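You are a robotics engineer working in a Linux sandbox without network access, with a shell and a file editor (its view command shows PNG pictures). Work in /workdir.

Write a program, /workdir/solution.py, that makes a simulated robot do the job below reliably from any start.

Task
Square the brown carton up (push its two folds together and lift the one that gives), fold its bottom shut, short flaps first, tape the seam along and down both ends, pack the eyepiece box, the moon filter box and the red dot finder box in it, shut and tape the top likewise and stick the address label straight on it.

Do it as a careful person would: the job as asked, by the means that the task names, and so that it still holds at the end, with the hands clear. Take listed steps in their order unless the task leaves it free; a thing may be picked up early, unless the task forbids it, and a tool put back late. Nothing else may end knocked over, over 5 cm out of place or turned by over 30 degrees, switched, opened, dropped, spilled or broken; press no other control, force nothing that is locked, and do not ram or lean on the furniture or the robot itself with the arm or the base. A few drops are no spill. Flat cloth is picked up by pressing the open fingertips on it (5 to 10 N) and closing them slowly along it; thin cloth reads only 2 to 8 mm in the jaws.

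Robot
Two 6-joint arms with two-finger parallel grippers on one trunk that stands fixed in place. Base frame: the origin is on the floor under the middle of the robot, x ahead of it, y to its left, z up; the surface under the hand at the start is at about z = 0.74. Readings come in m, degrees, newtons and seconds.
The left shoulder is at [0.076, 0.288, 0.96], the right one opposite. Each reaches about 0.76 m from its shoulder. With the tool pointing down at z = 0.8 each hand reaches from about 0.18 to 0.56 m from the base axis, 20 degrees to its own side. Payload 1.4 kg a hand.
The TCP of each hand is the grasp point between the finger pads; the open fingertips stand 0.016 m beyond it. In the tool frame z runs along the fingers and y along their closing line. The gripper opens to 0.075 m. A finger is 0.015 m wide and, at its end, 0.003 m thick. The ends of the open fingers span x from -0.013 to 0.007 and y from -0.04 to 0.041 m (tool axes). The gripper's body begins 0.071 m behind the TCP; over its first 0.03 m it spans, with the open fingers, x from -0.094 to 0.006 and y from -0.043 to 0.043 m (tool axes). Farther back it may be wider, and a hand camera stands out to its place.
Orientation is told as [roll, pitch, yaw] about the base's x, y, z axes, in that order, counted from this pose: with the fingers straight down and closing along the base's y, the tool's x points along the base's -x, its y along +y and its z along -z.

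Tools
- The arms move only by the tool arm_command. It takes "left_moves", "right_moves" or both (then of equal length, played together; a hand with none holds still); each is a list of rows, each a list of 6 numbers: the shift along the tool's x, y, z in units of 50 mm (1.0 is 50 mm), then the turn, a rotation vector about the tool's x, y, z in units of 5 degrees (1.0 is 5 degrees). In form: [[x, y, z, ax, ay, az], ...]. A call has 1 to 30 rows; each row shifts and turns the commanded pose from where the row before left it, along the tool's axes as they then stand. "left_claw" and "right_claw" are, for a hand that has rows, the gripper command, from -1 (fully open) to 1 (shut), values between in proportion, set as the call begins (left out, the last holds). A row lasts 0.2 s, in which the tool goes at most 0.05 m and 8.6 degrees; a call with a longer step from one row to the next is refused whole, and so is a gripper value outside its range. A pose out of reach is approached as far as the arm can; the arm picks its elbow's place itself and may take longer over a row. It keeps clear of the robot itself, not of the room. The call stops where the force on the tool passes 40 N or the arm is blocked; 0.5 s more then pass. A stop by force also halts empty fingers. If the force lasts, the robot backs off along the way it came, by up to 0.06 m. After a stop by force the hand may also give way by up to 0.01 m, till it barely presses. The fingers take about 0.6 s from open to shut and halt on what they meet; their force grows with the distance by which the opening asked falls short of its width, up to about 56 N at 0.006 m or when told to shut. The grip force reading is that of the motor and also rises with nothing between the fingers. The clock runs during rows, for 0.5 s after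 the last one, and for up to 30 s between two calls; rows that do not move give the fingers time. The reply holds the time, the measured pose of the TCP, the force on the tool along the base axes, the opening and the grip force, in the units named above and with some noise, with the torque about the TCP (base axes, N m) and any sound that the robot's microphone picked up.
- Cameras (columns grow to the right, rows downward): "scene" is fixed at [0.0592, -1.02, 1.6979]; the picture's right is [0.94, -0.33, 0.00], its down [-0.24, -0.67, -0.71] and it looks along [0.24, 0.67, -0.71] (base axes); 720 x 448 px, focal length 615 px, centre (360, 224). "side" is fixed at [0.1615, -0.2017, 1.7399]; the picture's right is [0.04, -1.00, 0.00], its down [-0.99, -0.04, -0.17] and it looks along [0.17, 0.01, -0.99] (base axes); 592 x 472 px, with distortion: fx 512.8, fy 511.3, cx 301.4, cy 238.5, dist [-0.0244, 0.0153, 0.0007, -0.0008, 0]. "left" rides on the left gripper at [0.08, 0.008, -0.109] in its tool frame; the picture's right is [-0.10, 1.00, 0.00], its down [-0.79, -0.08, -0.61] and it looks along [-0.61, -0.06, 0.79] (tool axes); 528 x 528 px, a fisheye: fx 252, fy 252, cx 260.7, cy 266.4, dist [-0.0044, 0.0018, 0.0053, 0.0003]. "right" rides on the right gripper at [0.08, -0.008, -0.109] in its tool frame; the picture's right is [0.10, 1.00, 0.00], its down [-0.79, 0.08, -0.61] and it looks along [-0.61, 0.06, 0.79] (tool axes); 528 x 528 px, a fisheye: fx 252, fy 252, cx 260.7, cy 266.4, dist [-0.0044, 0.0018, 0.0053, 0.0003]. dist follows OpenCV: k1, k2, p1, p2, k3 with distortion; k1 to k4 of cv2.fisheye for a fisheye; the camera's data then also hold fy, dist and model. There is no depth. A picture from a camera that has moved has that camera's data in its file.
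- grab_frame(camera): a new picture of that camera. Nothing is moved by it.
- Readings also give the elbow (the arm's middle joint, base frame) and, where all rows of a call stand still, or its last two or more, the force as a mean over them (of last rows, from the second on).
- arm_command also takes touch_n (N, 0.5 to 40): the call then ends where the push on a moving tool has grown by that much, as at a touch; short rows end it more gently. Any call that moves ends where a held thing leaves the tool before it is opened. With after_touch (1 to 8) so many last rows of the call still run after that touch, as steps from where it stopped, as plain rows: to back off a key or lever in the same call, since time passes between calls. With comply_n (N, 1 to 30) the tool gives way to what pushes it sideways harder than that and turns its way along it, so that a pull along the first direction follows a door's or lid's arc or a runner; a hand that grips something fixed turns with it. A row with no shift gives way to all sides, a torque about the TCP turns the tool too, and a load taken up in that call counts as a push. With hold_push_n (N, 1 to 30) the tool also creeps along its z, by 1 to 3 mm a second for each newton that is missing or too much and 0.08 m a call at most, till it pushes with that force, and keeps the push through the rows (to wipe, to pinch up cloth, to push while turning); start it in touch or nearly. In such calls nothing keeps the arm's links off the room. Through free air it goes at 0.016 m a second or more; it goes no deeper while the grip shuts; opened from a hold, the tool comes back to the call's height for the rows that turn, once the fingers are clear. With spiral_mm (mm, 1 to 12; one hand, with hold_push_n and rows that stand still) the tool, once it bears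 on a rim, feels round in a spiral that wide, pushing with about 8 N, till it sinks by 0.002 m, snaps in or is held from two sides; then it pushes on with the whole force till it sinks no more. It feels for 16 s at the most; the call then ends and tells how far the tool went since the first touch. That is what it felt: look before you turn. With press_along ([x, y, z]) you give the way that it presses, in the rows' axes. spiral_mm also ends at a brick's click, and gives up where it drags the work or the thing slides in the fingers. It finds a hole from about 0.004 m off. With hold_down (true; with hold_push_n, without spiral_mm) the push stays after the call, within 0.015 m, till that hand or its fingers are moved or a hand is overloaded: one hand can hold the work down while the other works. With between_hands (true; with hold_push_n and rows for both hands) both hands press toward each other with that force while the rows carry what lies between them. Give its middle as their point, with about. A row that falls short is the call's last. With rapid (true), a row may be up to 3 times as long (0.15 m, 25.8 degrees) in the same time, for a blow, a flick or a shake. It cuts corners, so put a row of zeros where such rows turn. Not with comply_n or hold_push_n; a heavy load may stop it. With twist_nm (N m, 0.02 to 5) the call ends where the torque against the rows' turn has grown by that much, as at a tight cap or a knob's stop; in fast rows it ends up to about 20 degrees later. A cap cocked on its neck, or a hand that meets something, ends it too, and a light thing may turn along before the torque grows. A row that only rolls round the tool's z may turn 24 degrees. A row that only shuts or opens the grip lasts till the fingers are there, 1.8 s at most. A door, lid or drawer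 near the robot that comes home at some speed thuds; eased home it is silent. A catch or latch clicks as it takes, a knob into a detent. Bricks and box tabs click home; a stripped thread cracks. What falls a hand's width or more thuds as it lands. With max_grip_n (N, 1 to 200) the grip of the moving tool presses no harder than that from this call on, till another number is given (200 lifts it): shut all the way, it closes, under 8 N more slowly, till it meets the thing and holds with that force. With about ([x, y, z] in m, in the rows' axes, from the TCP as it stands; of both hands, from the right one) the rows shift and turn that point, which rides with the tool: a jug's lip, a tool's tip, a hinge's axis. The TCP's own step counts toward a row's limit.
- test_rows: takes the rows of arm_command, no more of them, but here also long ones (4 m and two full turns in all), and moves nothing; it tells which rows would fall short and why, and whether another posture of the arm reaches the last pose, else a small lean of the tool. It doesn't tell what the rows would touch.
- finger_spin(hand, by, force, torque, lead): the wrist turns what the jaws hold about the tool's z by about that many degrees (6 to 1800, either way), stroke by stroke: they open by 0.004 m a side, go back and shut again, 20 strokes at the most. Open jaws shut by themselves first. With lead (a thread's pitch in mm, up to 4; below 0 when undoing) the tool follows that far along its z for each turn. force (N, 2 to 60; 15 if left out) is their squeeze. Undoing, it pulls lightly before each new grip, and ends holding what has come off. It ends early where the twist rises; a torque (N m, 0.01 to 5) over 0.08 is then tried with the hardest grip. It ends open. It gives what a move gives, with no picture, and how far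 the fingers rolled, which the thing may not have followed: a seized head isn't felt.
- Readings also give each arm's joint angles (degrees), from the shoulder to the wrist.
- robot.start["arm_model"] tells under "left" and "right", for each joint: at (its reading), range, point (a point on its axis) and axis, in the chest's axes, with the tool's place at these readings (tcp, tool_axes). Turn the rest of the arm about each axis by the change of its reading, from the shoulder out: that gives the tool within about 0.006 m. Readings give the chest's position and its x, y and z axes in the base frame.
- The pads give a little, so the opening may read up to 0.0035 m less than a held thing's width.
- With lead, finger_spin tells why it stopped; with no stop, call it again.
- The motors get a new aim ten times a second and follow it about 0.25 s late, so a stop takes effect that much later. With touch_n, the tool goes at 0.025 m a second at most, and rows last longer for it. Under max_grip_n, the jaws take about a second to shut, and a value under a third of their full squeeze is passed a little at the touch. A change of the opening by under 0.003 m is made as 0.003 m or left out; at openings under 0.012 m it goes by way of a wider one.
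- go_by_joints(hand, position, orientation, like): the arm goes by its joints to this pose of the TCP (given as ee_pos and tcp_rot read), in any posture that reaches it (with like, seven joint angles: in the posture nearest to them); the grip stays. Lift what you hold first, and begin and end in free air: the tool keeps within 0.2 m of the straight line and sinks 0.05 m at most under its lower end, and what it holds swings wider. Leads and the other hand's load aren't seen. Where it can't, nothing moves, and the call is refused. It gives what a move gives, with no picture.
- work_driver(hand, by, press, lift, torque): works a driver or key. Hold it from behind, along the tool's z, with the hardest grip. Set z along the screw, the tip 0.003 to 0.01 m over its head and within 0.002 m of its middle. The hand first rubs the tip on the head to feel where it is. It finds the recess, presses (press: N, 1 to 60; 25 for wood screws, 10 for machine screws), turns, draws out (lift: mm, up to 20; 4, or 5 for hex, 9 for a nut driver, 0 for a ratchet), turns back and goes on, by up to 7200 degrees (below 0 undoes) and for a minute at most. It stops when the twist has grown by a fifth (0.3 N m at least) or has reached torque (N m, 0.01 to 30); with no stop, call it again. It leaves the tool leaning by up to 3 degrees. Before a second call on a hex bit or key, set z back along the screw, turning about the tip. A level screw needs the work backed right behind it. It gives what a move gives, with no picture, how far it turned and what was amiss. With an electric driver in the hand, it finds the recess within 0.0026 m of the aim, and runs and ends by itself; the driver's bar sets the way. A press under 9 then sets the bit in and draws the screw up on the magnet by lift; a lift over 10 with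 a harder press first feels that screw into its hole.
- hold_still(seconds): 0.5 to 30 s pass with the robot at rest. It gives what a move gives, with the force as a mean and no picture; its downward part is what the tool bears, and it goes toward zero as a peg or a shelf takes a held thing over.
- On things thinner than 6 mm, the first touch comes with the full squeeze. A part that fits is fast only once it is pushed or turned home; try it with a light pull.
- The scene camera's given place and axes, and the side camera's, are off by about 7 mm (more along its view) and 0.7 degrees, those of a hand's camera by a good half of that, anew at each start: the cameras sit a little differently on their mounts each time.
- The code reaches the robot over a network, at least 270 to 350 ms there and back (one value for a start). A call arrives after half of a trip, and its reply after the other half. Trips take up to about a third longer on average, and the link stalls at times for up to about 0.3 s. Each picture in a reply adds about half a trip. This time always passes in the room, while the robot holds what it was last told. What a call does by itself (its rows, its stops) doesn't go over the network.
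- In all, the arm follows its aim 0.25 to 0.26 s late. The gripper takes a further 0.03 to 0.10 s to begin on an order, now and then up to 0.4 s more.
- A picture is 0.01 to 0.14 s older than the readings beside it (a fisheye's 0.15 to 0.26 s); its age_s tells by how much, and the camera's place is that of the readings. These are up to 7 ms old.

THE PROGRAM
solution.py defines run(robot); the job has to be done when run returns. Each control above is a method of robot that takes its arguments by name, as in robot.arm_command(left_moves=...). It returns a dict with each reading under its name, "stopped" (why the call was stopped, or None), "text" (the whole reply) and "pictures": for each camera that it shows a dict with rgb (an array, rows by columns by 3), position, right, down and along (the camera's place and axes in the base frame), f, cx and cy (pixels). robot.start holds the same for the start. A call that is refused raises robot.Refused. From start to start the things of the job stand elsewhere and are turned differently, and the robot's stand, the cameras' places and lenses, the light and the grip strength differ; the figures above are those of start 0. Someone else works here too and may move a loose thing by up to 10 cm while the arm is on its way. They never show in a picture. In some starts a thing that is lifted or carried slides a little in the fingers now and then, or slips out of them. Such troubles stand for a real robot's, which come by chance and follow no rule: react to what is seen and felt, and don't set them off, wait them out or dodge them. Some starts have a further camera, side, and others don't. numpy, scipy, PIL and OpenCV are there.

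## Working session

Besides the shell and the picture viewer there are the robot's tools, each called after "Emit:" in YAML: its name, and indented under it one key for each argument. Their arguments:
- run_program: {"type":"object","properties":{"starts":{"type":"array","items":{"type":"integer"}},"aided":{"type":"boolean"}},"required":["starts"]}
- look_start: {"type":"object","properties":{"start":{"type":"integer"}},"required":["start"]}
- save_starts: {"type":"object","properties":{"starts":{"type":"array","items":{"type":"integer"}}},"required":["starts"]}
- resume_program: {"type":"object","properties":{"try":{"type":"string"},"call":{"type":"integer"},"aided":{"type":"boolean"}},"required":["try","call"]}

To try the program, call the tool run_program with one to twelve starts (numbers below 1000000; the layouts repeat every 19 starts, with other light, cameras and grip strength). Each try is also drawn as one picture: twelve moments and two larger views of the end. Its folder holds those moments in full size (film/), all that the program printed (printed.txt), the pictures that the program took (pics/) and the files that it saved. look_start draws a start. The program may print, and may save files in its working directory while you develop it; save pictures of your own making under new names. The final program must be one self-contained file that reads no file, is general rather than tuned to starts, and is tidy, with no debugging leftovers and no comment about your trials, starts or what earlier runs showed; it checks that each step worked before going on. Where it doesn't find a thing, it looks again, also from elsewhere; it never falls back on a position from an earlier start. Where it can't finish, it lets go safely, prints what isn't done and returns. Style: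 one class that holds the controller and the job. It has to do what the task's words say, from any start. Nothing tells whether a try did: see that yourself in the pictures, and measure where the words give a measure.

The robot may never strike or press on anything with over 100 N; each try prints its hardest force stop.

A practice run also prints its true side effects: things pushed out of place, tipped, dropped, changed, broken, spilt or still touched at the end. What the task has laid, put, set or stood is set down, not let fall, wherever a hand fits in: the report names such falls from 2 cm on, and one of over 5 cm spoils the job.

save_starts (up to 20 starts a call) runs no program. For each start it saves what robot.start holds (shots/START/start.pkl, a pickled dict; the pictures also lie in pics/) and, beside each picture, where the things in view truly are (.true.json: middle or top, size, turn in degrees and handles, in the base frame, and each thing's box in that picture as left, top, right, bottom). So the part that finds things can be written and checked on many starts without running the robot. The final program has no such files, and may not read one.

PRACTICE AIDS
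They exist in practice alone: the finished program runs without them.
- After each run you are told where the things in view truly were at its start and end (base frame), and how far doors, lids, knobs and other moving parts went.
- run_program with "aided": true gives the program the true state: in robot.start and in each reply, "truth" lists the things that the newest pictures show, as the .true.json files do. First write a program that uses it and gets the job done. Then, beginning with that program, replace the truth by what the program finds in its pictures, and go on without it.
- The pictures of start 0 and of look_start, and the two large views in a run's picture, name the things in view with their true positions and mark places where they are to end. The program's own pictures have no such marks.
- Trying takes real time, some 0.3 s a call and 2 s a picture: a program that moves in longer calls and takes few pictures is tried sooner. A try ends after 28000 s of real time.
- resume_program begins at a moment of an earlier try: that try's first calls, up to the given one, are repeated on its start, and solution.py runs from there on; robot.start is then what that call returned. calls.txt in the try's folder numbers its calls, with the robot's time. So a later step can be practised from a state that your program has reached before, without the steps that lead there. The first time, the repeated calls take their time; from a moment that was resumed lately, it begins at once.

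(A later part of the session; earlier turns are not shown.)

```bash
cd /workdir; cat src/e_strokes.py src/f_control.py
```

```text
# ---------------------------------------------------------------- what the hands do to the carton

CORNER, FLAPS = 6, 7
FAR, LEFT_END, NEAR, RIGHT_END = range(4)
ENDS = LEFT_END, RIGHT_END
GROUND, OVERLAP = TABLE + PLY, 0.032
STANDING, RESTING = TABLE + HINGE[0] + FLAP, TABLE + HINGE[0] + PLY


def lying(carton, corner):
    """The carton on its long wall, with that wall where it is and the next one at this angle."""
    def rise(angle):
        return WIDTH / 2 * (heading(carton.yaw) * cos(angle) + Z * sin(angle))

    return carton.changed([0, 1, 2, CORNER], [*(carton.centre + rise(corner) - rise(carton.state[CORNER])), corner])


def folds(carton):
    """The middles of the fold that stays on the table and of the opposite one, which rises."""
    diagonal = carton.axes @ (LENGTH / 2 * X + WIDTH / 2 * heading(carton.state[CORNER]))
    return carton.centre - diagonal, carton.centre + diagonal


def flaps_at(carton, flaps, angle):
    return carton.changed([FLAPS + flap for flap in flaps], angle)


def leaning(about, angles, axes):
    """Each of the orientations, turned by each of the angles."""
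    return (turn(about, np.array(angles, float))[:, None] @ axes).reshape(-1, 3, 3)


BOTH_WAYS = leaning(Z, (0, 180), TOOL_DOWN)


def dragging(hands, carton, target):
    """Two fingertips press on the flat carton and draw it to the target."""
    reaches = []
    for name, along in ((LEFT, -0.1), (RIGHT, 0.11)):
        start, end = (each.centre + along * heading(each.yaw) + 0.005 * Z for each in (carton, target))
        steps = [Step(start + 0.03 * Z, -Z), Step(start, -Z), Step(start, -Z, -6 * Z),
                 Step(end, -Z, -6 * Z + 2 * unit(end - start)), Step(end, -Z), Step(end + 0.03 * Z, -Z)]
        reaches.append(Reach(hands[name].set(0), steps, ANY, ((1 + ANY[:, 2, 2]) / 0.15) ** 2))
    return reaches


def squaring(hands, carton, force):
    """One fingertip on the table pushes the low fold, the other pushes the opposite fold towards it and lifts it."""
    along, across, start = heading(carton.yaw), heading(carton.yaw + 90), carton.state[CORNER]
    steps = {}
    for name, fold, way in zip(HANDS, folds(carton) - vec(PLY, 0.008)[:, None] * Z, (along, -along)):
        steps[name] = [Step(fold - 0.013 * way + 0.025 * Z, -Z), Step(fold - 0.013 * way, -Z, -2.5 * Z)]
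    steps[LEFT] += [steps[LEFT][1], steps[LEFT][1]._replace(force=3 * along - 2.5 * Z)]
    steps[RIGHT] += [Step(fold + shift * along + 0.001 * Z, -Z) for shift in (0.013, -0.013 - OVERLAP)]
    for corner, push, shift, lean in ((2, 12, 0, 0), (8, 14, 0, 0), (8, force - 4, 0, 0), (11, force, 0, 0), (22, 18, 0, 0),
                                      (32, 13, 0, 0), (45, 10, 0, 0), (60, 6, 0, 0), (72, 4, 0, 0), (83, 3, 0, 2),
                                      (83, 3, 0.001, 4), (86, 3, 0.07, 15), (100, 3, 0.1, 24), (114, 3, 0.1, 26)):
        low, high = folds(lying(carton, max(corner, start))) + shift * along
        push = min(push, 500 / start) * unit(high - low)
        steps[LEFT].append(Step(low + 0.014 * Z, along, push * (X + Y), turn(across, -lean)) if shift else
                           Step(low, along, push - 2 * Z, turn(across, -lean)))
        steps[RIGHT].append(Step(high - 0.008 * Z, -along, 0.4 * Z - push))
    pitches, reaches = np.arange(-16, 17, 4), []
    for name, lean in ((LEFT, -30), (RIGHT, 6)):
        offered = leaning(along, pitches, turn(across, lean) @ turn(Z, carton.yaw + 90) @ BOTH_WAYS)
        reaches.append(Reach(hands[name].set(0), steps[name], offered, np.repeat(pitches / 8, 2) ** 2, berth=0.008))
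    return reaches


def overbending(hands, carton):
    """The fingers' slanted back takes the upper fold far past square; the other hand keeps the carton from sliding."""
    along, across, low, start = heading(carton.yaw), heading(carton.yaw + 90), folds(carton)[0], carton.state[CORNER]
    stop, presser = [], []
    for corner, gap, force, lean, back, lift in (
            (start, 0.025, 0, 20, 0.02, 0.025), (start, 0.003, 0, 20, 0.01, 0), (start, 0, 1.5, 20, 0, 0),
            (max(start + 9, 80), 0, 3, 10, 0, 0), (95, 0, 4, 0, 0, 0), (110, 0, 5, -18, 0, 0), (110, 0, 5, -24, 0.02, 0.012),
            (112, 0, 5, -26, 0.14, 0.12), (125, 0, 6, -26, 0.15, 0.13), (138, 0, 6, -26, 0.15, 0.13),
            (115, 0, 1, -24, 0.15, 0.13), (90, 0.005, 0, -20, 0.15, 0.13), (80, 0.03, 0, -20, 0.15, 0.13)):
        bent, twist = lying(carton, corner), turn(across, lean)
        way = twist @ unit(-0.9 * along - Z)
        stop.append(Step(low - back * along + lift * Z, along, (force / 2 * along - 2 * Z) * (back == 0), work=bent.boxes))
        presser.append(Step(folds(bent)[1] - (PLY + gap) * way, None, force * way, twist))
    pitches = np.arange(-20, 21, 5)
    return [Reach(hands[LEFT].set(0), stop, ANY, berth=0.004),
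            Reach(hands[RIGHT].set(0), presser, leaning(along, pitches, turn(Z, carton.yaw) @ BOTH_WAYS[1:]),
                  (pitches / 12) ** 2, vec(-0.035, 0, -0.004))]


def tipping(start, end, bend):
    """The poses in which the carton is taken from lying to standing, at first with its upper flap bent out a little."""
    poses = []
    for share in np.linspace(0, 1, 7):
        carton = start.changed(slice(6), start.state[:6] + share * (end.state[:6] - start.state[:6]))
        roll = carton.state[5]
        poses.append(carton.changed(2, TABLE + (STANDING - TABLE) * cos(roll) + (start.centre[2] - TABLE) * sin(roll) + 0.008))
    return [flaps_at(start, [NEAR], -bend), *poses[1:], end]


def pinching(hand, cartons, flap, aside):
    """A hand takes a long flap by its free edge, holds it while the carton passes through these poses, and leaves."""
    def step(carton, out):
        centre, _, axes = carton.boxes[4 + flap]
        return Step(centre + axes @ vec(aside, 0, out), twist=axes * vec(1, -1, 1), work=carton.boxes)

    steps = [step(cartons[0], 0.065), *(step(carton, 0.018) for carton in cartons), step(cartons[-1], 0.065)]
    return Reach(hand.set(0.045), steps, leaning(Y, range(-77, 78, 7), BOTH_WAYS))


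def waiting(hand, work=()):
    """A hand that keeps out of the way on its own side."""
    return Reach(hand, [Step(vec(0.33, 0.4 * SIDE[hand.name], 1.03), work=work)], ANY, 1 + ANY[:, 2, 2], berth=0.03)


def squeezing(hands, cartons, pivot, follow, force):
    """Two fingertips take the carton by its short walls, between which it is free to swing, and carry it along."""
    reaches, count = [], len(cartons)
    for name in HANDS:
        side, steps, dislike = np.sign(cartons[0].axes[1, 0]) * SIDE[name], [], 0
        for carton, gap, push in zip(cartons[:1] * 2 + cartons + cartons[-1:], [0.025] + [0] * (count + 1) + [0.025],
                                     [0, 0] + [force] * (count - 1) + [2, 0]):
            centre, _, axes = carton.boxes[LEFT_END if side > 0 else RIGHT_END]
            inward, twist = axes[:, 1], turn(Z, follow * wrapped(carton.yaw - cartons[0].yaw))
            face = centre + axes @ vec(side * pivot[1], -PLY / 2, pivot[2])
            steps.append(Step(face - gap * inward, inward, push * (0.1 * Z - side * carton.axes[:, 0]), twist,
                              [Box(face + 0.1 * inward, vec(0.17, 0.1, 0.17), axes)]))
            slant = np.abs(inward @ twist @ ANY)  # Only a corner of the fingertip lets the carton swing.
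            dislike = np.maximum(dislike, (np.maximum(vec(0.25, 0.4, 0.6) - slant, 0) ** 2).sum(1) / 0.08 ** 2)
        reaches.append(Reach(hands[name].set(0), steps, ANY, dislike))
    return reaches


class Fold(Reach):
    """A fingertip that folds an upper flap from where it stands to a goal. Open jaws push with a pad, which does not slip."""

    def __init__(self, hand, carton, flap, goal, radius, aside=0.0):
        self.carton, self.flap, self.goal, self.radius, self.aside = carton, flap, goal, radius, aside
        self.start, self.out = carton.state[FLAPS + flap], -carton.boxes[flap].axes[:, 1]
        steps = [self.step(self.start, 0.014, 0.028), self.step(self.start, 0.012)]
        steps += [self.step(angle) for angle in np.linspace(self.start + 15, goal, 5)]
        dislike = 0
        if hand.width:
            askew, lean = np.abs(np.cross(self.out, Z) @ ANY)[:, 1], -(self.out @ ANY)[:, 2]
            dislike = (askew / 0.25) ** 2 + ((lean - 0.35) / 0.12) ** 2
        super().__init__(hand, steps, ANY, dislike, berth=0.008)

    def step(self, angle, gap=0.0, beyond=0.0):
        boxes = flaps_at(self.carton, [self.flap], angle).boxes
        centre, _, axes = boxes[4 + self.flap]
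        point = centre + axes @ vec(self.aside, PLY / 2 + gap, self.radius + beyond - FLAP / 2)
        force = np.interp(angle, (0, 15, 45, 80), (0.5, 6.5, 6, 3.5)) if self.start < 20 else 2.5
        force = -force * (gap == 0) * (axes[:, 1] + np.interp(angle, (15, 50), (0.25, 0)) * Z)
        return Step(point, -axes[:, 1], force, turn(axes[:, 0], np.interp(angle, (100, 150), (0, -16))), boxes)

    def working_point(self, step, axes):
        outward = axes[..., 1] * np.sign(axes[..., 1] @ self.out)[..., None]
        return fingertip(axes, step.way) + outward * (self.hand.width / 2 + 0.002 * (self.hand.width > 0))

    def angle(self, point):
        """The flap's angle when the fingertip is at the point."""
        centre, _, axes = flaps_at(self.carton, [self.flap], 0).boxes[4 + self.flap]
        _, out, up = (point - centre) @ axes + vec(0, PLY / 2, FLAP / 2)
        return np.degrees(np.arctan2(-out, up) + PLY / self.radius)


class Brace(Reach):
    """A fingertip across the carton from a fold, which takes that fold's push."""

    def __init__(self, hand, fold):
        opposite, self.fold = (fold.flap + 2) % 4, fold
        centre, _, axes = fold.carton.boxes[opposite]
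        self.point = centre + axes @ vec(fold.aside, -PLY / 2, 0.07 if fold.carton.state[FLAPS + opposite] < 10 else 0.038)
        super().__init__(hand, [self.step(0, 0.016, 0.028), self.step(0, 0.012), self.step(20)], ANY, berth=0.008)

    def step(self, angle, gap=0.0, beyond=0.0):
        way, pushing = self.fold.out, self.fold.step(angle, gap)
        return Step(self.point - gap * way + beyond * Z, way, -way * dot(pushing.force, way), work=pushing.work)


def folding(hands, carton, pusher, flap):
    """One hand folds a flap and the other braces the carton, so that their pushes cancel but for a twist towards square."""
    aside = np.clip(0.0008 * (90 - carton.state[CORNER]), -0.007, 0.007) * (flap in ENDS)
    fold = Fold(hands[pusher].set(0.03), carton, flap, 98 if flap in ENDS else 90, 0.06, aside)
    return [fold, Brace(hands[OTHER[pusher]].set(0), fold)]


def overfolding(hands, carton):
    """The two hands take both short flaps so far in that they spring back to level."""
    return [Fold(hands[name].set(0), carton, flap, 152, 0.053) for name, flap in zip(HANDS, ENDS)]


# ---------------------------------------------------------------- what the hands do with the tape gun and the goods

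GUN_WEIGHT, HANDLE, ROLLER_RADIUS = 4.5, 0.022, 0.012
TAPING_GRIP = vec(-0.05, -0.018, -0.005), turn(Y, -10) @ BOTH_WAYS[1]
TURNING_GRIP = vec(-0.085, -0.018, -0.005), BOTH_WAYS[0]
END, TOP = LENGTH / 2 + PLY + ROLLER_RADIUS, HINGE[0] + PLY + ROLLER_RADIUS


def in_tool(thing, tcp, axes):
    return thing.posed((thing.centre - tcp) @ axes, axes.T @ thing.axes)


def at_gun(hand, guns, grip):
    """Down to the handle of the gun where it lies first, and up from there and from each further place."""
    steps = [Step(gun.centre + gun.axes @ grip[0] + up * Z, twist=gun.axes, work=gun.boxes) for gun in guns for up in (0.08, 0)]
    return Reach(hand.set(0.052), steps, grip[1][None])


def roller_step(carton, along, up, tilt, push=0.0, press=0.0):
    """The gun's roller along the seam from the middle and above the top; the gun leans forward by the tilt."""
    seam, level = heading(carton.yaw), turn(Z, carton.yaw)
    return Step(carton.centre + along * seam + (TOP + up) * Z, None, push * seam - press * Z,
                level @ turn(Y, tilt) @ np.column_stack([-Z, -X, Y]))


def taping(hands, carton):
    """The gun's way up the first end and on, with the other hand on both flaps; then the rest, with it beside the seam."""
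    gun = hands[RIGHT]
    if not gun.held:
        gun = gun.set(HANDLE, in_tool(Thing(gun_parts, ZERO), *TAPING_GRIP), GUN_WEIGHT)

    def rolling(*steps):
        return Reach(gun, [roller_step(carton, *step) for step in steps], gun.held.axes.T[None],
                     at=gun.held.centre + gun.held.axes @ ROLLER)

    level, shut = turn(Z, carton.yaw), carton.changed(slice(FLAPS, FLAPS + 4), 90).boxes
    astride, beside = (carton.centre + level @ vec(x, y, HINGE[0] + PLY) for x, y in ((0.055, 0), (0.01, -0.042)))
    ready = Step(beside + level @ vec(0, -0.06, 0.04), -Z)
    return ([rolling((-END - 0.025, -0.07, -10), (-END, -0.07, -10, 6), (-END, -0.02, -10, 6), (-0.04, 0, 0, 1, 7)),
             Reach(hands[LEFT].set(0.063), [Step(astride + 0.07 * Z, -Z), Step(astride, -Z, -14 * Z, work=shut)],
                   leaning(level[:, 1], range(-60, 61, 6), level @ BOTH_WAYS))],
            [rolling((-0.04, 0, 0, 1, 7), (0.02, 0, 20, 1, 7), (0.075, 0, 42, 1, 7), (0.075, 0, 42, 1, 7), (END, 0, 42),
                     (END, -0.075, 42, -5), (END, -0.07, 22, -4), (END + 0.025, -0.06, 30), (END + 0.025, 0.03, 20)),
             Reach(hands[LEFT].set(0), [ready] * 3 + [Step(beside + 0.02 * Z, -Z), Step(beside, -Z, -13 * Z, work=shut)], ANY)])


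def packing(hand, box, target, work):
    """Ways to take the box by its upper sides and to lower it to the target, among the boxes of the work."""
    size, pitches = box.state[6:], np.arange(-40, 41, 5)
    offered = leaning(X, pitches, turn(Z, 90) @ BOTH_WAYS)
    for along, flip in itertools.product(np.linspace(-1, 1, 5) * (size[1] / 2 - 0.012), (0, 180)):
        end, grip = target.changed(3, target.yaw + flip), vec(0, along, size[2] / 2 - 0.015)
        steps = [Step(each.centre + each.axes @ grip + up * Z, -Z, twist=each.axes, work=boxes)
                 for each, up, boxes in ((box, 0.06, ()), (box, 0, ()), (end, 0.09, work), (end, 0.003, work))]
        yield Reach(hand.set(size[0] + 0.008), steps, offered, np.repeat(pitches / 30, 2) ** 2 + (along / 0.03) ** 2, berth=0.008)


# ---------------------------------------------------------------- the controller and the job

FAST, STEADY, GENTLE = 0.24, 0.09, 0.045
JOINT_FRICTION = np.radians([0.22, 0.55, 0.55, 0.45, 0.4, 0.4])
SURVEY = (((0.33, 0.2, 1.02), (0, -10, 0)), ((0.42, 0.25, 0.96), (0, 0, 0)), ((0.4, 0.15, 1.0), (-40, -20, 0)),
          ((0.38, 0.1, 1.0), (-30, -15, 20)), ((0.4, 0.1, 1.0), (-85, -45, 0)))
SIDES = {LEFT: vec(-0.3, 1, 1.1), RIGHT: vec(0.1, -1, 1.1)}
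OTHER_SIDES = {LEFT: vec(-0.6, 0.5, 1.3), RIGHT: vec(-0.7, -0.6, 1.2)}


class Unfinished(Exception):
    """A step that could not be done."""


class Job:
    def __init__(self, robot):
        self.robot, self.reading = robot, robot.start
        self.calibration = Calibration()
        self.hands = {name: Hand(name, self.calibration, OPEN) for name in HANDS}
        self.aim = {name: self.read_joints(name) for name in HANDS}
        self.play = {name: np.zeros(6) for name in HANDS}
        self.things = {"table": Thing(table_parts, (0.15, 0, TABLE))}
        self.scene_eye = vec(*robot.start["pictures"]["scene"]["position"])

    # ------------------------------------------------------------ moving

    def call(self, control, **arguments):
        try:
            self.reading = {**self.reading, **getattr(self.robot, control)(**arguments)}
        except self.robot.Refused as refusal:
            raise Unfinished(f"the robot refused {control}: {refusal}") from refusal
        return self.reading

    def read_joints(self, name):
        axes = Rotation.from_euler("xyz", self.reading[f"{name}_tcp_rot"], degrees=True).as_matrix() @ TOOL_DOWN
        return inverse(name, vec(*self.reading[f"{name}_ee_pos"]), axes)

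    def joints(self, name):
        return self.read_joints(name) + self.calibration.offsets(name)

    def arm(self, name):
        return forward(name, self.joints(name))

    def spheres(self, name):
        return self.hands[name].spheres(self.joints(name))

    def boxes(self, *but):
        return [MOUNT] + [box for name, thing in self.things.items() if name not in but for box in thing.boxes]

    def move(self, paths, speed=FAST, rest=0, **options):
        """Leads the tools straight from one set of joint angles to the next. Returns whether nothing stopped them."""
        poses, aims = {}, {}
        for name, path in paths.items():
            aims[name] = [self.aim[name]]
            for order in self.hands[name].order(np.array(path)):
                change = order - aims[name][-1] + self.play[name]
                self.play[name] = np.clip(self.play[name] + 2 * change, -JOINT_FRICTION, JOINT_FRICTION)
                aims[name].append(order + self.play[name])
            if not np.isfinite(aims[name]).all():
                raise Unfinished(f"a place is out of the {name} hand's reach")
            poses[name] = forward(name, np.array(aims[name]))
        spin = min(42, 15 + 150 * speed)
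        times = np.max([np.maximum(norm(np.diff(arm.tcp, axis=0)) / speed, apart(arm.axes[1:], arm.axes[:-1]) / spin)
                        for arm in poses.values()], 0)
        times = np.r_[0, np.cumsum(times + 1e-6)]
        ticks = np.r_[np.linspace(0, times[-1], int(times[-1] / 0.2) + 2), [times[-1]] * rest]
        rows = {}
        for name, arm in poses.items():
            tcp, axes = interp1d(times, arm.tcp, axis=0)(ticks), Slerp(times, Rotation.from_matrix(arm.axes))(ticks)
            rows[name] = np.hstack([axes[:-1].inv().apply(np.diff(tcp, axis=0)) / 0.05,
                                    (axes[:-1].inv() * axes[1:]).as_rotvec(degrees=True) / 5])
            self.aim[name] = aims[name][-1]
        for first in range(0, len(ticks) - 1, 30):
            moves = {f"{name}_moves": rows[name][first:first + 30].tolist() for name in paths}
            claws = {f"{name}_claw": 1 if self.hands[name].held else 1 - 2 * self.hands[name].width / OPEN for name in paths}
            reply = self.call("arm_command", **moves, **claws, **options)
            if reply["stopped"] or "out of reach" in reply["text"]:
                self.aim.update({name: self.read_joints(name) for name in (HANDS if reply["stopped"] else paths)})
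                return False
        return True

    def routes(self, goals):
        """Moves that bring the hands to their goals through free air: together if they can, else one by one."""
        boxes = self.boxes()
        for berth, order in itertools.product((0.025, 0.008), itertools.permutations(goals)):
            now, paths = {name: self.joints(name) for name in HANDS}, {}
            for name in order:
                other = OTHER[name]
                path = route(self.hands[name], now[name], goals[name], boxes, self.hands[other].spheres(now[other]), berth)
                if path is None:
                    break
                paths[name], now[name] = resampled(path, 30), goals[name]
            else:
                if len(paths) == 2:
                    gaps = between_spheres(*(self.hands[name].spheres(path) for name, path in paths.items())).min(1)
                    if gaps.min() > min(0.03, gaps[0] - 0.003, gaps[-1] - 0.003):
                        return [paths]
                return [{name: path} for name, path in paths.items()]
        raise Unfinished("no free way was found for the hands")

    def travel(self, goals, rest=0):
        for _ in range(3):
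            if all(self.move({name: path[1:] for name, path in paths.items()}, rest=rest) for paths in self.routes(goals)):
                return
        raise Unfinished("the hands were stopped on their way")

    def plan(self, *reaches, but=(), beside=False):
        """Plans the reaches among all things but the named ones and, if asked, beside the other hand as it stands."""
        parked = [self.spheres(OTHER[reaches[0].hand.name])] if beside else []
        for reach in reaches:
            reach.prefer(self.joints(reach.hand.name))
        return plan(reaches, self.boxes(*but), parked)

    def begin(self, *reaches, rest=0):
        """Brings the hands of planned reaches to their first steps."""
        if any(reach.axes is None for reach in reaches):
            raise Unfinished("the hands cannot get at the work")
        self.hands.update({reach.hand.name: reach.hand for reach in reaches})
        self.travel({reach.hand.name: reach.joints(reach.steps[0])[0] for reach in reaches}, rest)

    def where(self, reach, step):
        """Where the point is that the hand is to bring to the step."""
        arm = self.arm(reach.hand.name)
        return arm.tcp + reach.working_point(step, arm.axes)

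    def follow(self, steps, speed=GENTLE, gain=0.0, rest=0, **options):
        """Takes each reach through its steps; with a gain, makes up for that share of the miss from then on."""
        done = self.move({reach.hand.name: [reach.joints(step)[1] for step in path] for reach, path in steps.items()},
                         speed, rest, **options)
        for reach, path in steps.items():
            reach.bias = np.clip(reach.bias + gain * (path[-1].point - self.where(reach, path[-1])), -0.03, 0.03)
        return done

    def settle(self, steps, speed=GENTLE, within=0.0025):
        """Brings each reach exactly to its step in free air."""
        for _ in range(3):
            self.follow({reach: [step] for reach, step in steps.items()}, speed, gain=0.8)
            if all(norm(step.point - self.where(reach, step)) < within for reach, step in steps.items()):
                return

    def feel(self, steps, speed=0.035):
        """Presses on each step's place and, along the force, takes where the hand comes to rest for that place."""
        self.follow({reach: [step] for reach, step in steps.items()}, speed)
        for reach, step in steps.items():
            way = unit(step.force)
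            reach.bias = reach.bias + way * dot(self.where(reach, step) - step.point - reach.bias, way)

    def withdraw(self, shifts, speed=0.12):
        """Shifts hands from where they are, with no push left in them."""
        goals = {name: inverse(name, self.arm(name).tcp + shift, self.arm(name).axes) for name, shift in shifts.items()}
        for _ in range(2):
            if self.move({name: [goal] for name, goal in goals.items() if np.isfinite(goal).all()}, speed):
                return

    def carry_on(self, reaches, first, last=None, speed=GENTLE, **options):
        return self.follow({reach: reach.steps[first:last] for reach in reaches}, speed, **options)

    # ------------------------------------------------------------ looking

    def view(self, camera):
        picture = self.call("grab_frame", camera=camera)["pictures"][camera]
        view = View(camera, picture, self.read_joints(camera) if camera in HANDS else None)
        view.readings = {name: (self.hands[name], self.read_joints(name)) for name in HANDS}
        return view

    def sight(self, views):
        sight = Sight(views, self.calibration)
        for view in sight.views:
            spheres = [hand.spheres(joints + self.calibration.offsets(name)) for name, (hand, joints) in view.readings.items()]
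            view.mask(*(np.concatenate(column) for column in zip(*spheres)))
        return sight

    def look(self, target, sides=SIDES, away=0.21):
        """Pictures of the target from the fixed camera and from the hands, as nearly as can be from the given sides."""
        at, reaches = vec(0.04, 0, away), []
        for name, side in sides.items():
            toward = ANY @ unit(vec(0.08, 0, -0.109) - at)
            reaches.append(Reach(self.hands[name], [Step(target)], ANY, 12 * (1 - toward @ unit(side)), at, 0.03))
            reaches[-1].prefer(self.joints(name))
        line = Rotation.align_vectors([self.scene_eye - target], [X])[0].as_matrix()
        parked = [self.spheres(name) for name in HANDS if name not in sides]
        for clear in ([Box(target + 0.3 * line[:, 0], vec(0.3, 0.04, 0.04), line)], []):
            if plan(reaches, self.boxes() + clear, parked) < FEASIBLE:
                self.begin(*reaches, rest=1)
                break
        return self.glance(sides)

    def glance(self, names=HANDS):
        return self.sight([self.view(camera) for camera in (*names, "scene")])

    def find_things(self, sight):
        """Each thing as the pictures show it, with the share of its outline that was found."""
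        found = {name: self.find_box(sight, name) for name in GOODS}
        red = sight.spot("red", 0.03, (0.15, -0.7, 0.79), (0.7, -0.25, 0.79))
        for name, guess, spans in (
                ("board", Thing(solid, found["moon filter box"][0].centre * (X + Y) + (TABLE + BOARD[2] / 2) * Z,
                                found["eyepiece box"][0].yaw, shape=BOARD), (0.016, 0.016, 10)),
                ("gun", Thing(gun_parts, (red[0] + 0.03, red[1], TABLE + 0.029), colour="red"), (0.11, 0.06, 30)),
                ("feeder", Thing(feeder_parts, (0.55, 0.18, TABLE + 0.075), -90, colour="white"), (0.15, 0.18, 45)),
                ("sign", Thing(sign_parts, (0.65, -0.15, TABLE), colour="white"), (0.15, 0.2, 0)),
                ("carton", Thing(carton_parts, (0.42, -0.2, GROUND + 0.0026), -80, 0, 90, [2] + [0] * 8), (0.15, 0.15, 30))):
            found[name] = sight.locate([guess], spans, others=[box for thing, _ in found.values() for box in thing.boxes])
        return found

    @staticmethod
    def find_box(sight, name):
        size, colour = GOODS[name]
        z = TABLE + BOARD[2] + size[2] / 2
        place = sight.spot(colour, 0.02, (0.15, -0.15, z), (0.65, 0.5, z))
        return sight.locate([Thing(solid, place, shape=size, colour=colour)], (0.016, 0.016, 90), count=2)

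    def survey(self):
        """Looks at the table from several places, finds all things and calibrates the arms by what they saw."""
        for shift in (ZERO, vec(-0.04, 0.03, 0.04)):
            views = []
            for position, (yaw, pitch, roll) in SURVEY:
                self.travel({name: inverse(name, (position + shift) * vec(1, side, 1) + 0.07 * (side - 1) * Y,
                                           turn(Z, side * yaw) @ turn(Y, pitch) @ turn(X, side * roll) @ TOOL_DOWN)
                             for name, side in SIDE.items()}, rest=1)
                views += [self.view(name) for name in HANDS]
            for name in HANDS:
                self.calibration.learn_mounting([view for view in views if view.name == name])
            sight = self.sight(views + [self.view("scene")])
            sight.tie()
            found = self.find_things(sight)
            things, scores = sight.fit([thing for thing, _ in found.values()], [ON_TABLE] * len(found),
                                       reaches=(8, 6, 4, 3, 2, 2), keep=True)
            self.scores = dict(zip(found, scores))
            if min(scores) > 0.4:
                sight.teach(self.calibration)
                self.things.update(zip(found, things))
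                self.things["table"] = Thing(table_parts, (self.things["sign"].centre[0] - 0.385, 0, TABLE))
                self.gun_home = self.things["gun"]
                return
        raise Unfinished("not all things were found on the table")

    def find_carton(self, sight, guesses, spans, scans):
        others, lies, opened = self.boxes("carton", "table"), guesses[0].state[5] > 0, len(guesses) > 1 or guesses[0].state[CORNER] > 15
        spread = np.r_[ON_TABLE + (0, 0, 0.005 * (lies and opened), 0), 0, 0, 5 * opened, [0 if lies else 3] * 8]
        carton, score = sight.locate(guesses, spans, spread, others, 5 if len(guesses) > 1 else 2)
        if scans:
            for index, values in scans:
                carton = sight.scan(carton, index, values, others)
            (carton,), (score,) = sight.fit([carton], [spread], others)
        if lies:
            corner = np.clip(carton.state[CORNER], 2, 135)
            carton = carton.changed([2, CORNER], (GROUND + WIDTH / 2 * sin(corner), corner))
        return carton, score

    def track(self, *guesses, scans=()):
        """Finds the carton near one of the guesses; scans holds (index, values) for its unsure angles."""
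        self.carton = guesses[0]
        for spans, sides in (((0.035, 0.035, 10), SIDES), ((0.16, 0.16, 35), OTHER_SIDES)):
            carton, score = self.find_carton(self.look(guesses[0].centre + 0.03 * Z, sides), guesses, spans, scans)
            self.scores = [score]
            if score > 0.48:
                self.carton = carton
                return
        raise Unfinished("the carton was lost from sight")

    @property
    def carton(self):
        return self.things["carton"]

    @carton.setter
    def carton(self, carton):
        self.things["carton"] = carton
```

```bash
cd /workdir; cat src/g_job.py; cat dev/devjob.py; cat solution.py; cat dev/dryrun.py
```

```text
    # ------------------------------------------------------------ choosing places

    def room(self, thing, *but):
        """The gap between the thing and the nearest other one, the table apart."""
        return distance(Outline(thing, 0.02).of(thing)[:, 0], self.boxes("table", *but)).min()

    def inside_edge(self, thing, along, across):
        """How far the given extent of the thing, along and across its yaw, stays from the table's front edge."""
        return thing.centre[0] - abs(along * cos(thing.yaw)) - abs(across * sin(thing.yaw)) - self.things["table"].centre[0]

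    @staticmethod
    def cheapest(options, rate, most=25):
        """Of (cost, option) pairs, the option that costs least once what rate gives for it is added."""
        best = (np.inf, None)
        for count, (cost, option) in enumerate(sorted(options, key=lambda pair: pair[0])):
            if cost > best[0] - 0.5 or count >= most * (1 if best[1] else 4):
                break
            best = min(best, (cost + rate(option), option), key=lambda pair: pair[0])
        if best[1] is None:
            raise Unfinished("there is no place where the hands can get at the work")
        return best[1]

    def best_way(self, ways, but=("carton",), beside=False):
        """The cheapest of several lists of reaches, planned."""
        return self.cheapest([(0, way) for way in ways], lambda way: self.plan(*way, but=but, beside=beside))

    def place_to_square(self):
        """Where the flat carton's folds are best to get at: where it lies, unless another place is much better."""
        carton, boxes, options = self.carton, self.boxes("carton"), [(-5, self.carton)]
        for x, y, yaw in itertools.product(np.arange(0.28, 0.53, 0.025), np.arange(-0.3, -0.08, 0.015), (-100, -90, -80)):
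            there = carton.changed([0, 1, 3], (x, y, yaw))
            if self.inside_edge(there, 0.18, 0.05) > 0.02:
                options.append(((norm(there.centre - carton.centre) + abs(yaw - carton.yaw) * 0.002) / 0.05, there))

        def rate(there):
            lack = max(0.02 - self.room(there, "carton"), 0)
            return plan(squaring(self.hands, there, 26), boxes) + (lack / 0.008) ** 2 if lack < 0.018 else np.inf

        return self.cheapest(options, rate, 150)

    def station(self, height):
        """A place for the standing carton where its seam can be taped and its flaps be folded."""
        options, boxes = [], self.boxes("carton")
        for x, y, yaw in itertools.product(np.arange(0.36, 0.56, 0.02), np.arange(-0.2, -0.01, 0.02), range(120, 141, 5)):
            carton = Thing(carton_parts, (x, y, height), yaw, shape=[90] + [0] * 8)
            if self.inside_edge(carton, 0.11, 0.08) > 0.01:
                lack = max(0.07 - self.room(carton, "carton"), 0)
                options.append(((lack / 0.02) ** 2 + ((yaw - 139 - 100 * y) / 6) ** 2 + ((x - 0.42) / 0.06) ** 2
                                + ((yaw - 125) / 15) ** 2, carton))
        return self.cheapest(options, lambda carton: sum(plan(way, boxes) for way in taping(self.hands, carton)), 12)

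    # ------------------------------------------------------------ squaring the carton and standing it up

    def drag(self, target):
        reaches = dragging(self.hands, self.carton, target)
        self.begin(*self.best_way([reaches]))
        self.carry_on(reaches, 1, 3)
        self.carry_on(reaches, 3, speed=STEADY)
        self.track(target)

    def push_folds(self, force):
        """Pushes the carton's two folds together and lifts the one that gives."""
        def span():
            return norm(self.where(lifter, lifter.steps[4]) - self.where(stop, stop.steps[4]))

        stop, lifter = reaches = self.best_way([squaring(self.hands, self.carton, force)])
        carton, along = self.carton, heading(self.carton.yaw)
        self.begin(*reaches)
        self.feel({reach: reach.steps[1] for reach in reaches})
        opened = self.carry_on(reaches, 2, 4) and span() > norm(np.subtract(*folds(carton))) - 0.8 * OVERLAP
        if opened:
            for reach in reaches:
                reach.bias += along * dot(self.where(reach, reach.steps[4]) - reach.steps[4].point, along)
            self.carry_on(reaches, 4, 8, 0.06, rest=3)
            before = span()
            opened = self.carry_on(reaches, 8, 11, 0.07) and (0.012 if carton.state[CORNER] < 30 else -0.02) < before - span() < 0.05
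        if opened:
            self.carry_on(reaches, 11, None, 0.08, rest=3)
            self.withdraw({LEFT: 0.005 * Z, RIGHT: 0.15 * along})
            carton = carton.changed(slice(2), (carton.centre + self.where(stop, stop.steps[4]) - folds(carton)[0])[:2])
        else:
            self.follow({reach: [reach.steps[4]._replace(force=ZERO)] for reach in reaches}, 0.07)
        self.withdraw({LEFT: 0.02 * Z - 0.02 * along, RIGHT: 0.02 * Z + 0.02 * along})
        self.track(*(lying(carton, corner) for corner in np.arange(2, 68, 5)[::-1 if opened else 1]))

    def overbend(self):
        """Takes the walls so far past square that they spring back to about square."""
        reaches = self.best_way([overbending(self.hands, self.carton)])
        self.begin(*reaches)
        self.carry_on(reaches, 1, 3)
        self.carry_on(reaches, 3, 7, 0.06)
        self.carry_on(reaches, 7, 10, 0.12, rest=10)
        self.carry_on(reaches, 10, speed=STEADY)
        self.track(*(lying(self.carton, corner) for corner in range(88, 30, -5)))

    def square(self):
        for attempt in range(9):
            corner = self.carton.state[CORNER]
            if corner > 76:
                return
            if corner > 52:
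                self.overbend()
                continue
            for _ in range(3 if corner < 15 else 0):
                target = self.place_to_square()
                if target is self.carton:
                    break
                self.drag(target)
            self.push_folds(25)
        raise Unfinished("the carton could not be squared")

    def swing(self, cartons, pivot, force):
        """Carries the carton, hanging between two fingertips, through these poses and lets go."""
        reaches = self.best_way([squeezing(self.hands, cartons, pivot, follow, force) for follow in (1, 0.7, 0.4)])
        self.begin(*reaches)
        self.settle({reach: reach.steps[0] for reach in reaches})
        self.follow({reach: reach.steps[1:3] for reach in reaches})
        self.follow({reach: reach.steps[3:-3] for reach in reaches}, 0.07, rest=4)
        self.follow({reach: reach.steps[-3:] for reach in reaches})

    def stand_up(self):
        """Takes the lying carton by its upper bottom flap and stands it on its top flaps."""
        start, station = self.carton, self.station(STANDING)
        end = station.changed([3, CORNER], (station.yaw - 180, start.state[CORNER]))
        swept = [box for carton in tipping(start, end, 0) for box in carton.boxes]
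        options = [((bend / 6) ** 2, [pinching(self.hands[name], tipping(start, end, bend), NEAR, aside), waiting(self.hands[OTHER[name]], swept)])
                   for bend, aside, name in itertools.product((0, 5, 9, 14), (0, -0.05, 0.05), HANDS)]
        holder, idle = self.cheapest(options, lambda way: self.plan(*way, but=["carton"]))
        self.begin(holder, idle)
        self.settle({holder: holder.steps[0]})
        self.settle({holder: holder.steps[1]})
        self.grip(holder.hand.set(0), 35)
        self.carry_on([holder], 2, -2, STEADY)
        self.settle({holder: holder.steps[-2]})
        self.grip(holder.hand)
        self.carry_on([holder], -1, speed=STEADY)
        self.track(end.changed(3, station.yaw), scans=[(CORNER, range(70, 111, 3))])

    # ------------------------------------------------------------ flaps

    def bend(self, ways, seconds):
        """Takes the fingertips round with their flaps, never far ahead, and after some seconds back again."""
        reaches = self.best_way(ways)
        folds = [reach for reach in reaches if isinstance(reach, Fold)]
        self.begin(*reaches)
        self.settle({reach: reach.steps[1] for reach in reaches})
        angles, goal = [min(fold.start for fold in folds)], folds[0].goal
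        lead = angles[0] - 8
        while angles[-1] < goal - 4 and (len(angles) < 6 or angles[-1] > angles[-5] + 5):
            lead = min(lead + 16, angles[-1] + 20, goal)
            if not self.follow({reach: [reach.step(lead)] for reach in reaches}, 0.06, gain=0.6):
                break
            angles.append(min(fold.angle(self.where(fold, fold.step(lead))) for fold in folds))
        self.call("hold_still", seconds=seconds)
        for reach in reaches:
            reach.bias = ZERO
        back = np.linspace(angles[-1], 0.45 * angles[-1], 5)
        self.follow({reach: [*(reach.step(angle, 0.003) for angle in back), reach.step(back[-1], 0.02, 0.02)] for reach in reaches}, STEADY)
        rest, flaps = (0.52 + 0.025 * seconds) * angles[-1], [fold.flap for fold in folds]
        self.track(flaps_at(self.carton, flaps, rest), scans=[(FLAPS + flap, rest + np.arange(-20, 21, 4)) for flap in flaps])

    def grip(self, hand, force=200):
        """Opens or shuts a hand where it stands and returns the opening that it reaches."""
        self.hands[hand.name] = hand
        claw = 1 if hand.held else 1 - 2 * hand.width / OPEN
        self.call("arm_command", **{f"{hand.name}_moves": [[0] * 6] * 4, f"{hand.name}_claw": claw}, max_grip_n=force)
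        return self.reading[f"{hand.name}_grip_width"]

    def fold(self, flap, seconds):
        self.bend([folding(self.hands, self.carton, name, flap) for name in HANDS], seconds)

    def fold_short_flaps(self):
        for flap in ENDS:
            self.fold(flap, 0.5)
        self.bend([overfolding(self.hands, self.carton)], 4)

    def fold_long_flaps(self):
        for flap in (FAR, NEAR):
            self.fold(flap, 2)
"""Development wrapper: logging, saved views, checkpoints."""
import sys, os, pickle, time, json
sys.path.insert(0,'/workdir/dev')
from job import *
np.set_printoptions(precision=3,suppress=True,linewidth=200)
def mm(v,k=1000): return ','.join(f'{x*k:.0f}' for x in np.ravel(v))
class Dev(Job):
    def __init__(s,robot):
        s.fake=type(robot).__name__=='Fake'; s.n=0; s.T={}; s.last={}; s.t0=time.process_time(); s.w0=time.time(); s.stage=None; s.scores={}
        s.resumed=robot.start.get('time',1)>0.01 and os.path.exists('/workdir/dev/resume.txt')
        if s.resumed:
            tr,n=open('/workdir/dev/resume.txt').read().split(); s.__dict__.update(pickle.load(open(f'/workdir/runs/{tr}/state{n}.pkl','rb'))); s.robot=robot; s.last={}
            s.fake=type(robot).__name__=='Fake'; s.t0=time.process_time(); s.w0=time.time()
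            if 'left_ee_pos' in robot.start: s.reading=robot.start
        else: super().__init__(robot)
        s.take(s.reading); s.changes()
    def take(s,r):
        s.seen=[]
        for t in r.get('truth') or []: k=t['name'].replace('brown carton ',''); s.T[k]=t; s.seen.append(k)
    def call(s,control,**k):
        r=super().call(control,**k); s.n+=1; s.take(r)
        if not s.fake:
            with open('log.pkl','ab') as f: pickle.dump((s.n,control,dict(s.aim),{k:v for k,v in r.items() if k!='pictures'}),f)
            if control=='arm_command':
                s.note(s.state(),False)
                for l in r['text'].split('\n'):
                    if not l.startswith(('time','left_','right_','chest','left joints allow','right joints allow','stops so far')): s.note('     > '+l[:200],'rip' not in l)
        return r
    def note(s,txt,show=True):
        if show and not getattr(s,'quiet',0): print(txt)
        if not s.fake:
            with open('trace.txt','a') as f: f.write(txt+'\n')
    def caller(s):
        f=sys._getframe(1); o=[]
        while f: o.append(f.f_code.co_name); f=f.f_back
        return [n for n in o if n not in('caller','state','call','move','follow','carry_on','<genexpr>','withdraw','begin','<dictcomp>')][0][:6]
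    def state(s):
        o=f'[{s.n}] {s.reading["time"]:.0f} {s.caller()}'
        for h in HANDS:
            a=s.arm(h); e=forward(h,s.read_joints(h)).tcp-forward(h,s.aim[h]).tcp
            o+=f' |{h[0]} {mm(a.tcp)} e{mm(e)} F{mm(s.reading[h+"_force"],1)} w{s.reading[h+"_grip_width"]*1000:.0f}'
        return o+' '+s.changes()
    def changes(s):
        o=[]
        for k in s.seen:
            t=s.T[k]
            if k in('inside','back wall') or 'centre' not in t: continue
            v=(round(t['now']),) if 'now' in t else (*[round(x*1000) for x in t['centre']],round(t.get('yaw',0)),t.get('tilt',0))
            n='W' if k.endswith('wall') else (k[0]+k.split()[1][0].upper() if 'now' in t else {'brown carton':'C','red tape gun':'G'}.get(k,k[:5]))
            key=n if n=='W' else k
            if key not in s.last: s.last[key]=v
            if max(abs(a-b) for a,b in zip(v,s.last[key]))>1: o.append(n+'='+','.join(map(str,v))); s.last[key]=v
        return ' '.join(o)
    def view(s,camera):
        v=super().view(camera)
        if not s.fake:
            os.makedirs('my',exist_ok=True); p=dict(s.reading['pictures'][camera]); cv2.imwrite(f'my/{s.n:03d}_{camera}.png',p.pop('rgb')[...,::-1])
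            pickle.dump((p,v.joints,v.readings,{k:s.T[k] for k in s.seen},s.things),open(f'my/{s.n:03d}_{camera}.pkl','wb'))
        return v
    def mark(s,stage):
        s.stage=stage; s.note(f'== {s.n} {stage} t={s.reading["time"]:.0f} cpu={time.process_time()-s.t0:.0f} wall={time.time()-s.w0:.0f}')
        s.save()
    def save(s):
        if not s.fake: pickle.dump({k:({a:b for a,b in v.items() if a!='pictures'} if k=='reading' else v) for k,v in s.__dict__.items() if k!='robot'},open(f'state{s.n}.pkl','wb'))
    def truth_carton(s):
        """centre, yaw and angles from the aided truth"""
        T=s.T; g=lambda k:vec(*T[k]['centre']); c=(g('brown carton')+g('back wall'))/2
        return c,T['brown carton']['yaw'],T['left wall']['now']
    def track(s,*g,**k):
        if s.fake:
            if not k.get('sight'): s.look(g[0].centre+.03*Z)
            s.carton=g[0]; return
        try: super().track(*g,**k)
        finally:
            try:
                c,yaw,W=s.truth_carton(); t=s.carton; fl={k[0]+k.split()[1][0].upper():round(v['now']) for k,v in s.T.items() if 'flap' in k and abs(v['now'])>4}
                s.note(f'  track {s.n} sc{mm(s.scores,100)} at {mm(t.centre)} y{t.yaw:.0f} err {mm(t.centre-c)} y{wrapped(t.yaw-yaw,180):.1f} W{t.state[6]:.0f}/{W:.0f} fl {mm(t.state[7:11],1)} {fl} guess {mm(t.centre-g[0].centre)} y{t.yaw-g[0].yaw:.0f}')
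            except Exception as e: s.note(f'  track ? {e!r}')
            s.save()
    def survey(s):
        if s.fake: s.things.update(pickle.load(open('/workdir/dev/layouts.pkl','rb'))[s.robot.n%19]); s.gun_home=s.things['gun']; return
        try: super().survey()
        finally:
            o=f'  survey sc{mm(list(s.scores.values()),100)}'
            for k,n in(('eyepiece box',)*2,('gun','red tape gun'),('feeder','address label')):
                if n in s.T and k in s.things: o+=f' {k[:3]} {mm(s.things[k].centre[:2]-s.T[n]["centre"][:2])} y{wrapped(s.things[k].yaw-s.T[n]["yaw"],180):.0f}'
            if 'carton' in s.things: o+=f' car {mm((s.carton.centre-s.truth_carton()[0])[:2])} sign {mm(s.things["sign"].centre[:2])}'
            s.note(o)
    def begin(s,*reaches,rest=0):
        if not rest:
            d=lambda r:'-' if r.axes is None else f'{r.hand.name[0]}{r.cost:.1f}/t{np.degrees(np.arccos(-r.axes[2,2])):.0f}a{np.degrees(np.arctan2(-r.axes[1,2],-r.axes[0,2])):.0f}c{np.degrees(np.arctan2(r.axes[1,0],r.axes[0,0])):.0f}'
            s.note(f'  {s.n} {s.caller()} '+' '.join(map(d,reaches)),s.fake or max(r.cost for r in reaches)>5)
        super().begin(*reaches,rest=rest)
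    def follow(s,steps,*a,**k):
        if s.fake: steps={r:[x._replace(force=ZERO) for x in (p[:1] if s.caller()=='push_f' and len(p)==2 else p)] for r,p in steps.items()}
        return super().follow(steps,*a,**k)
    def steps(s,names):
        for n in names[names.index(s.stage)+1 if s.stage in names else 0:]:
            try: getattr(s,n)()
            except Unfinished as e: s.note(f'UNFINISHED {n}: {e}'); return False
            except Exception as e:
                import traceback; s.note(traceback.format_exc(),False); s.note(f'CRASH {n}: {e!r} at '+' < '.join(f'{f.name}:{f.lineno}' for f in traceback.extract_tb(e.__traceback__)[::-1][:4])); return False
            s.mark(n)
        return True
    def fix(s,i,v): s.carton=s.carton.changed(i,v)
import sys; sys.path.insert(0,'/workdir/dev')
from devjob import *
def run(robot):
    Dev(robot).steps(['survey','square','stand_up','fold_short_flaps','fold_long_flaps'])
"""python dev/dryrun.py LAYOUTS STEPS  (comma separated) - kinematic dry run"""
import sys; sys.path.insert(0,'/workdir/dev')
from fake import *; from devjob import *
import traceback
for n in map(int,sys.argv[1].split(',')):
    print('LAYOUT',n); j=Dev(Fake(n)); j.quiet=len(sys.argv)>3
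    try: ok=j.steps(['survey']+sys.argv[2].split(',')); print(n,ok,j.stage,round(j.reading['time']),j.n,round(time.process_time()-j.t0))
    except Exception: traceback.print_exc()
```

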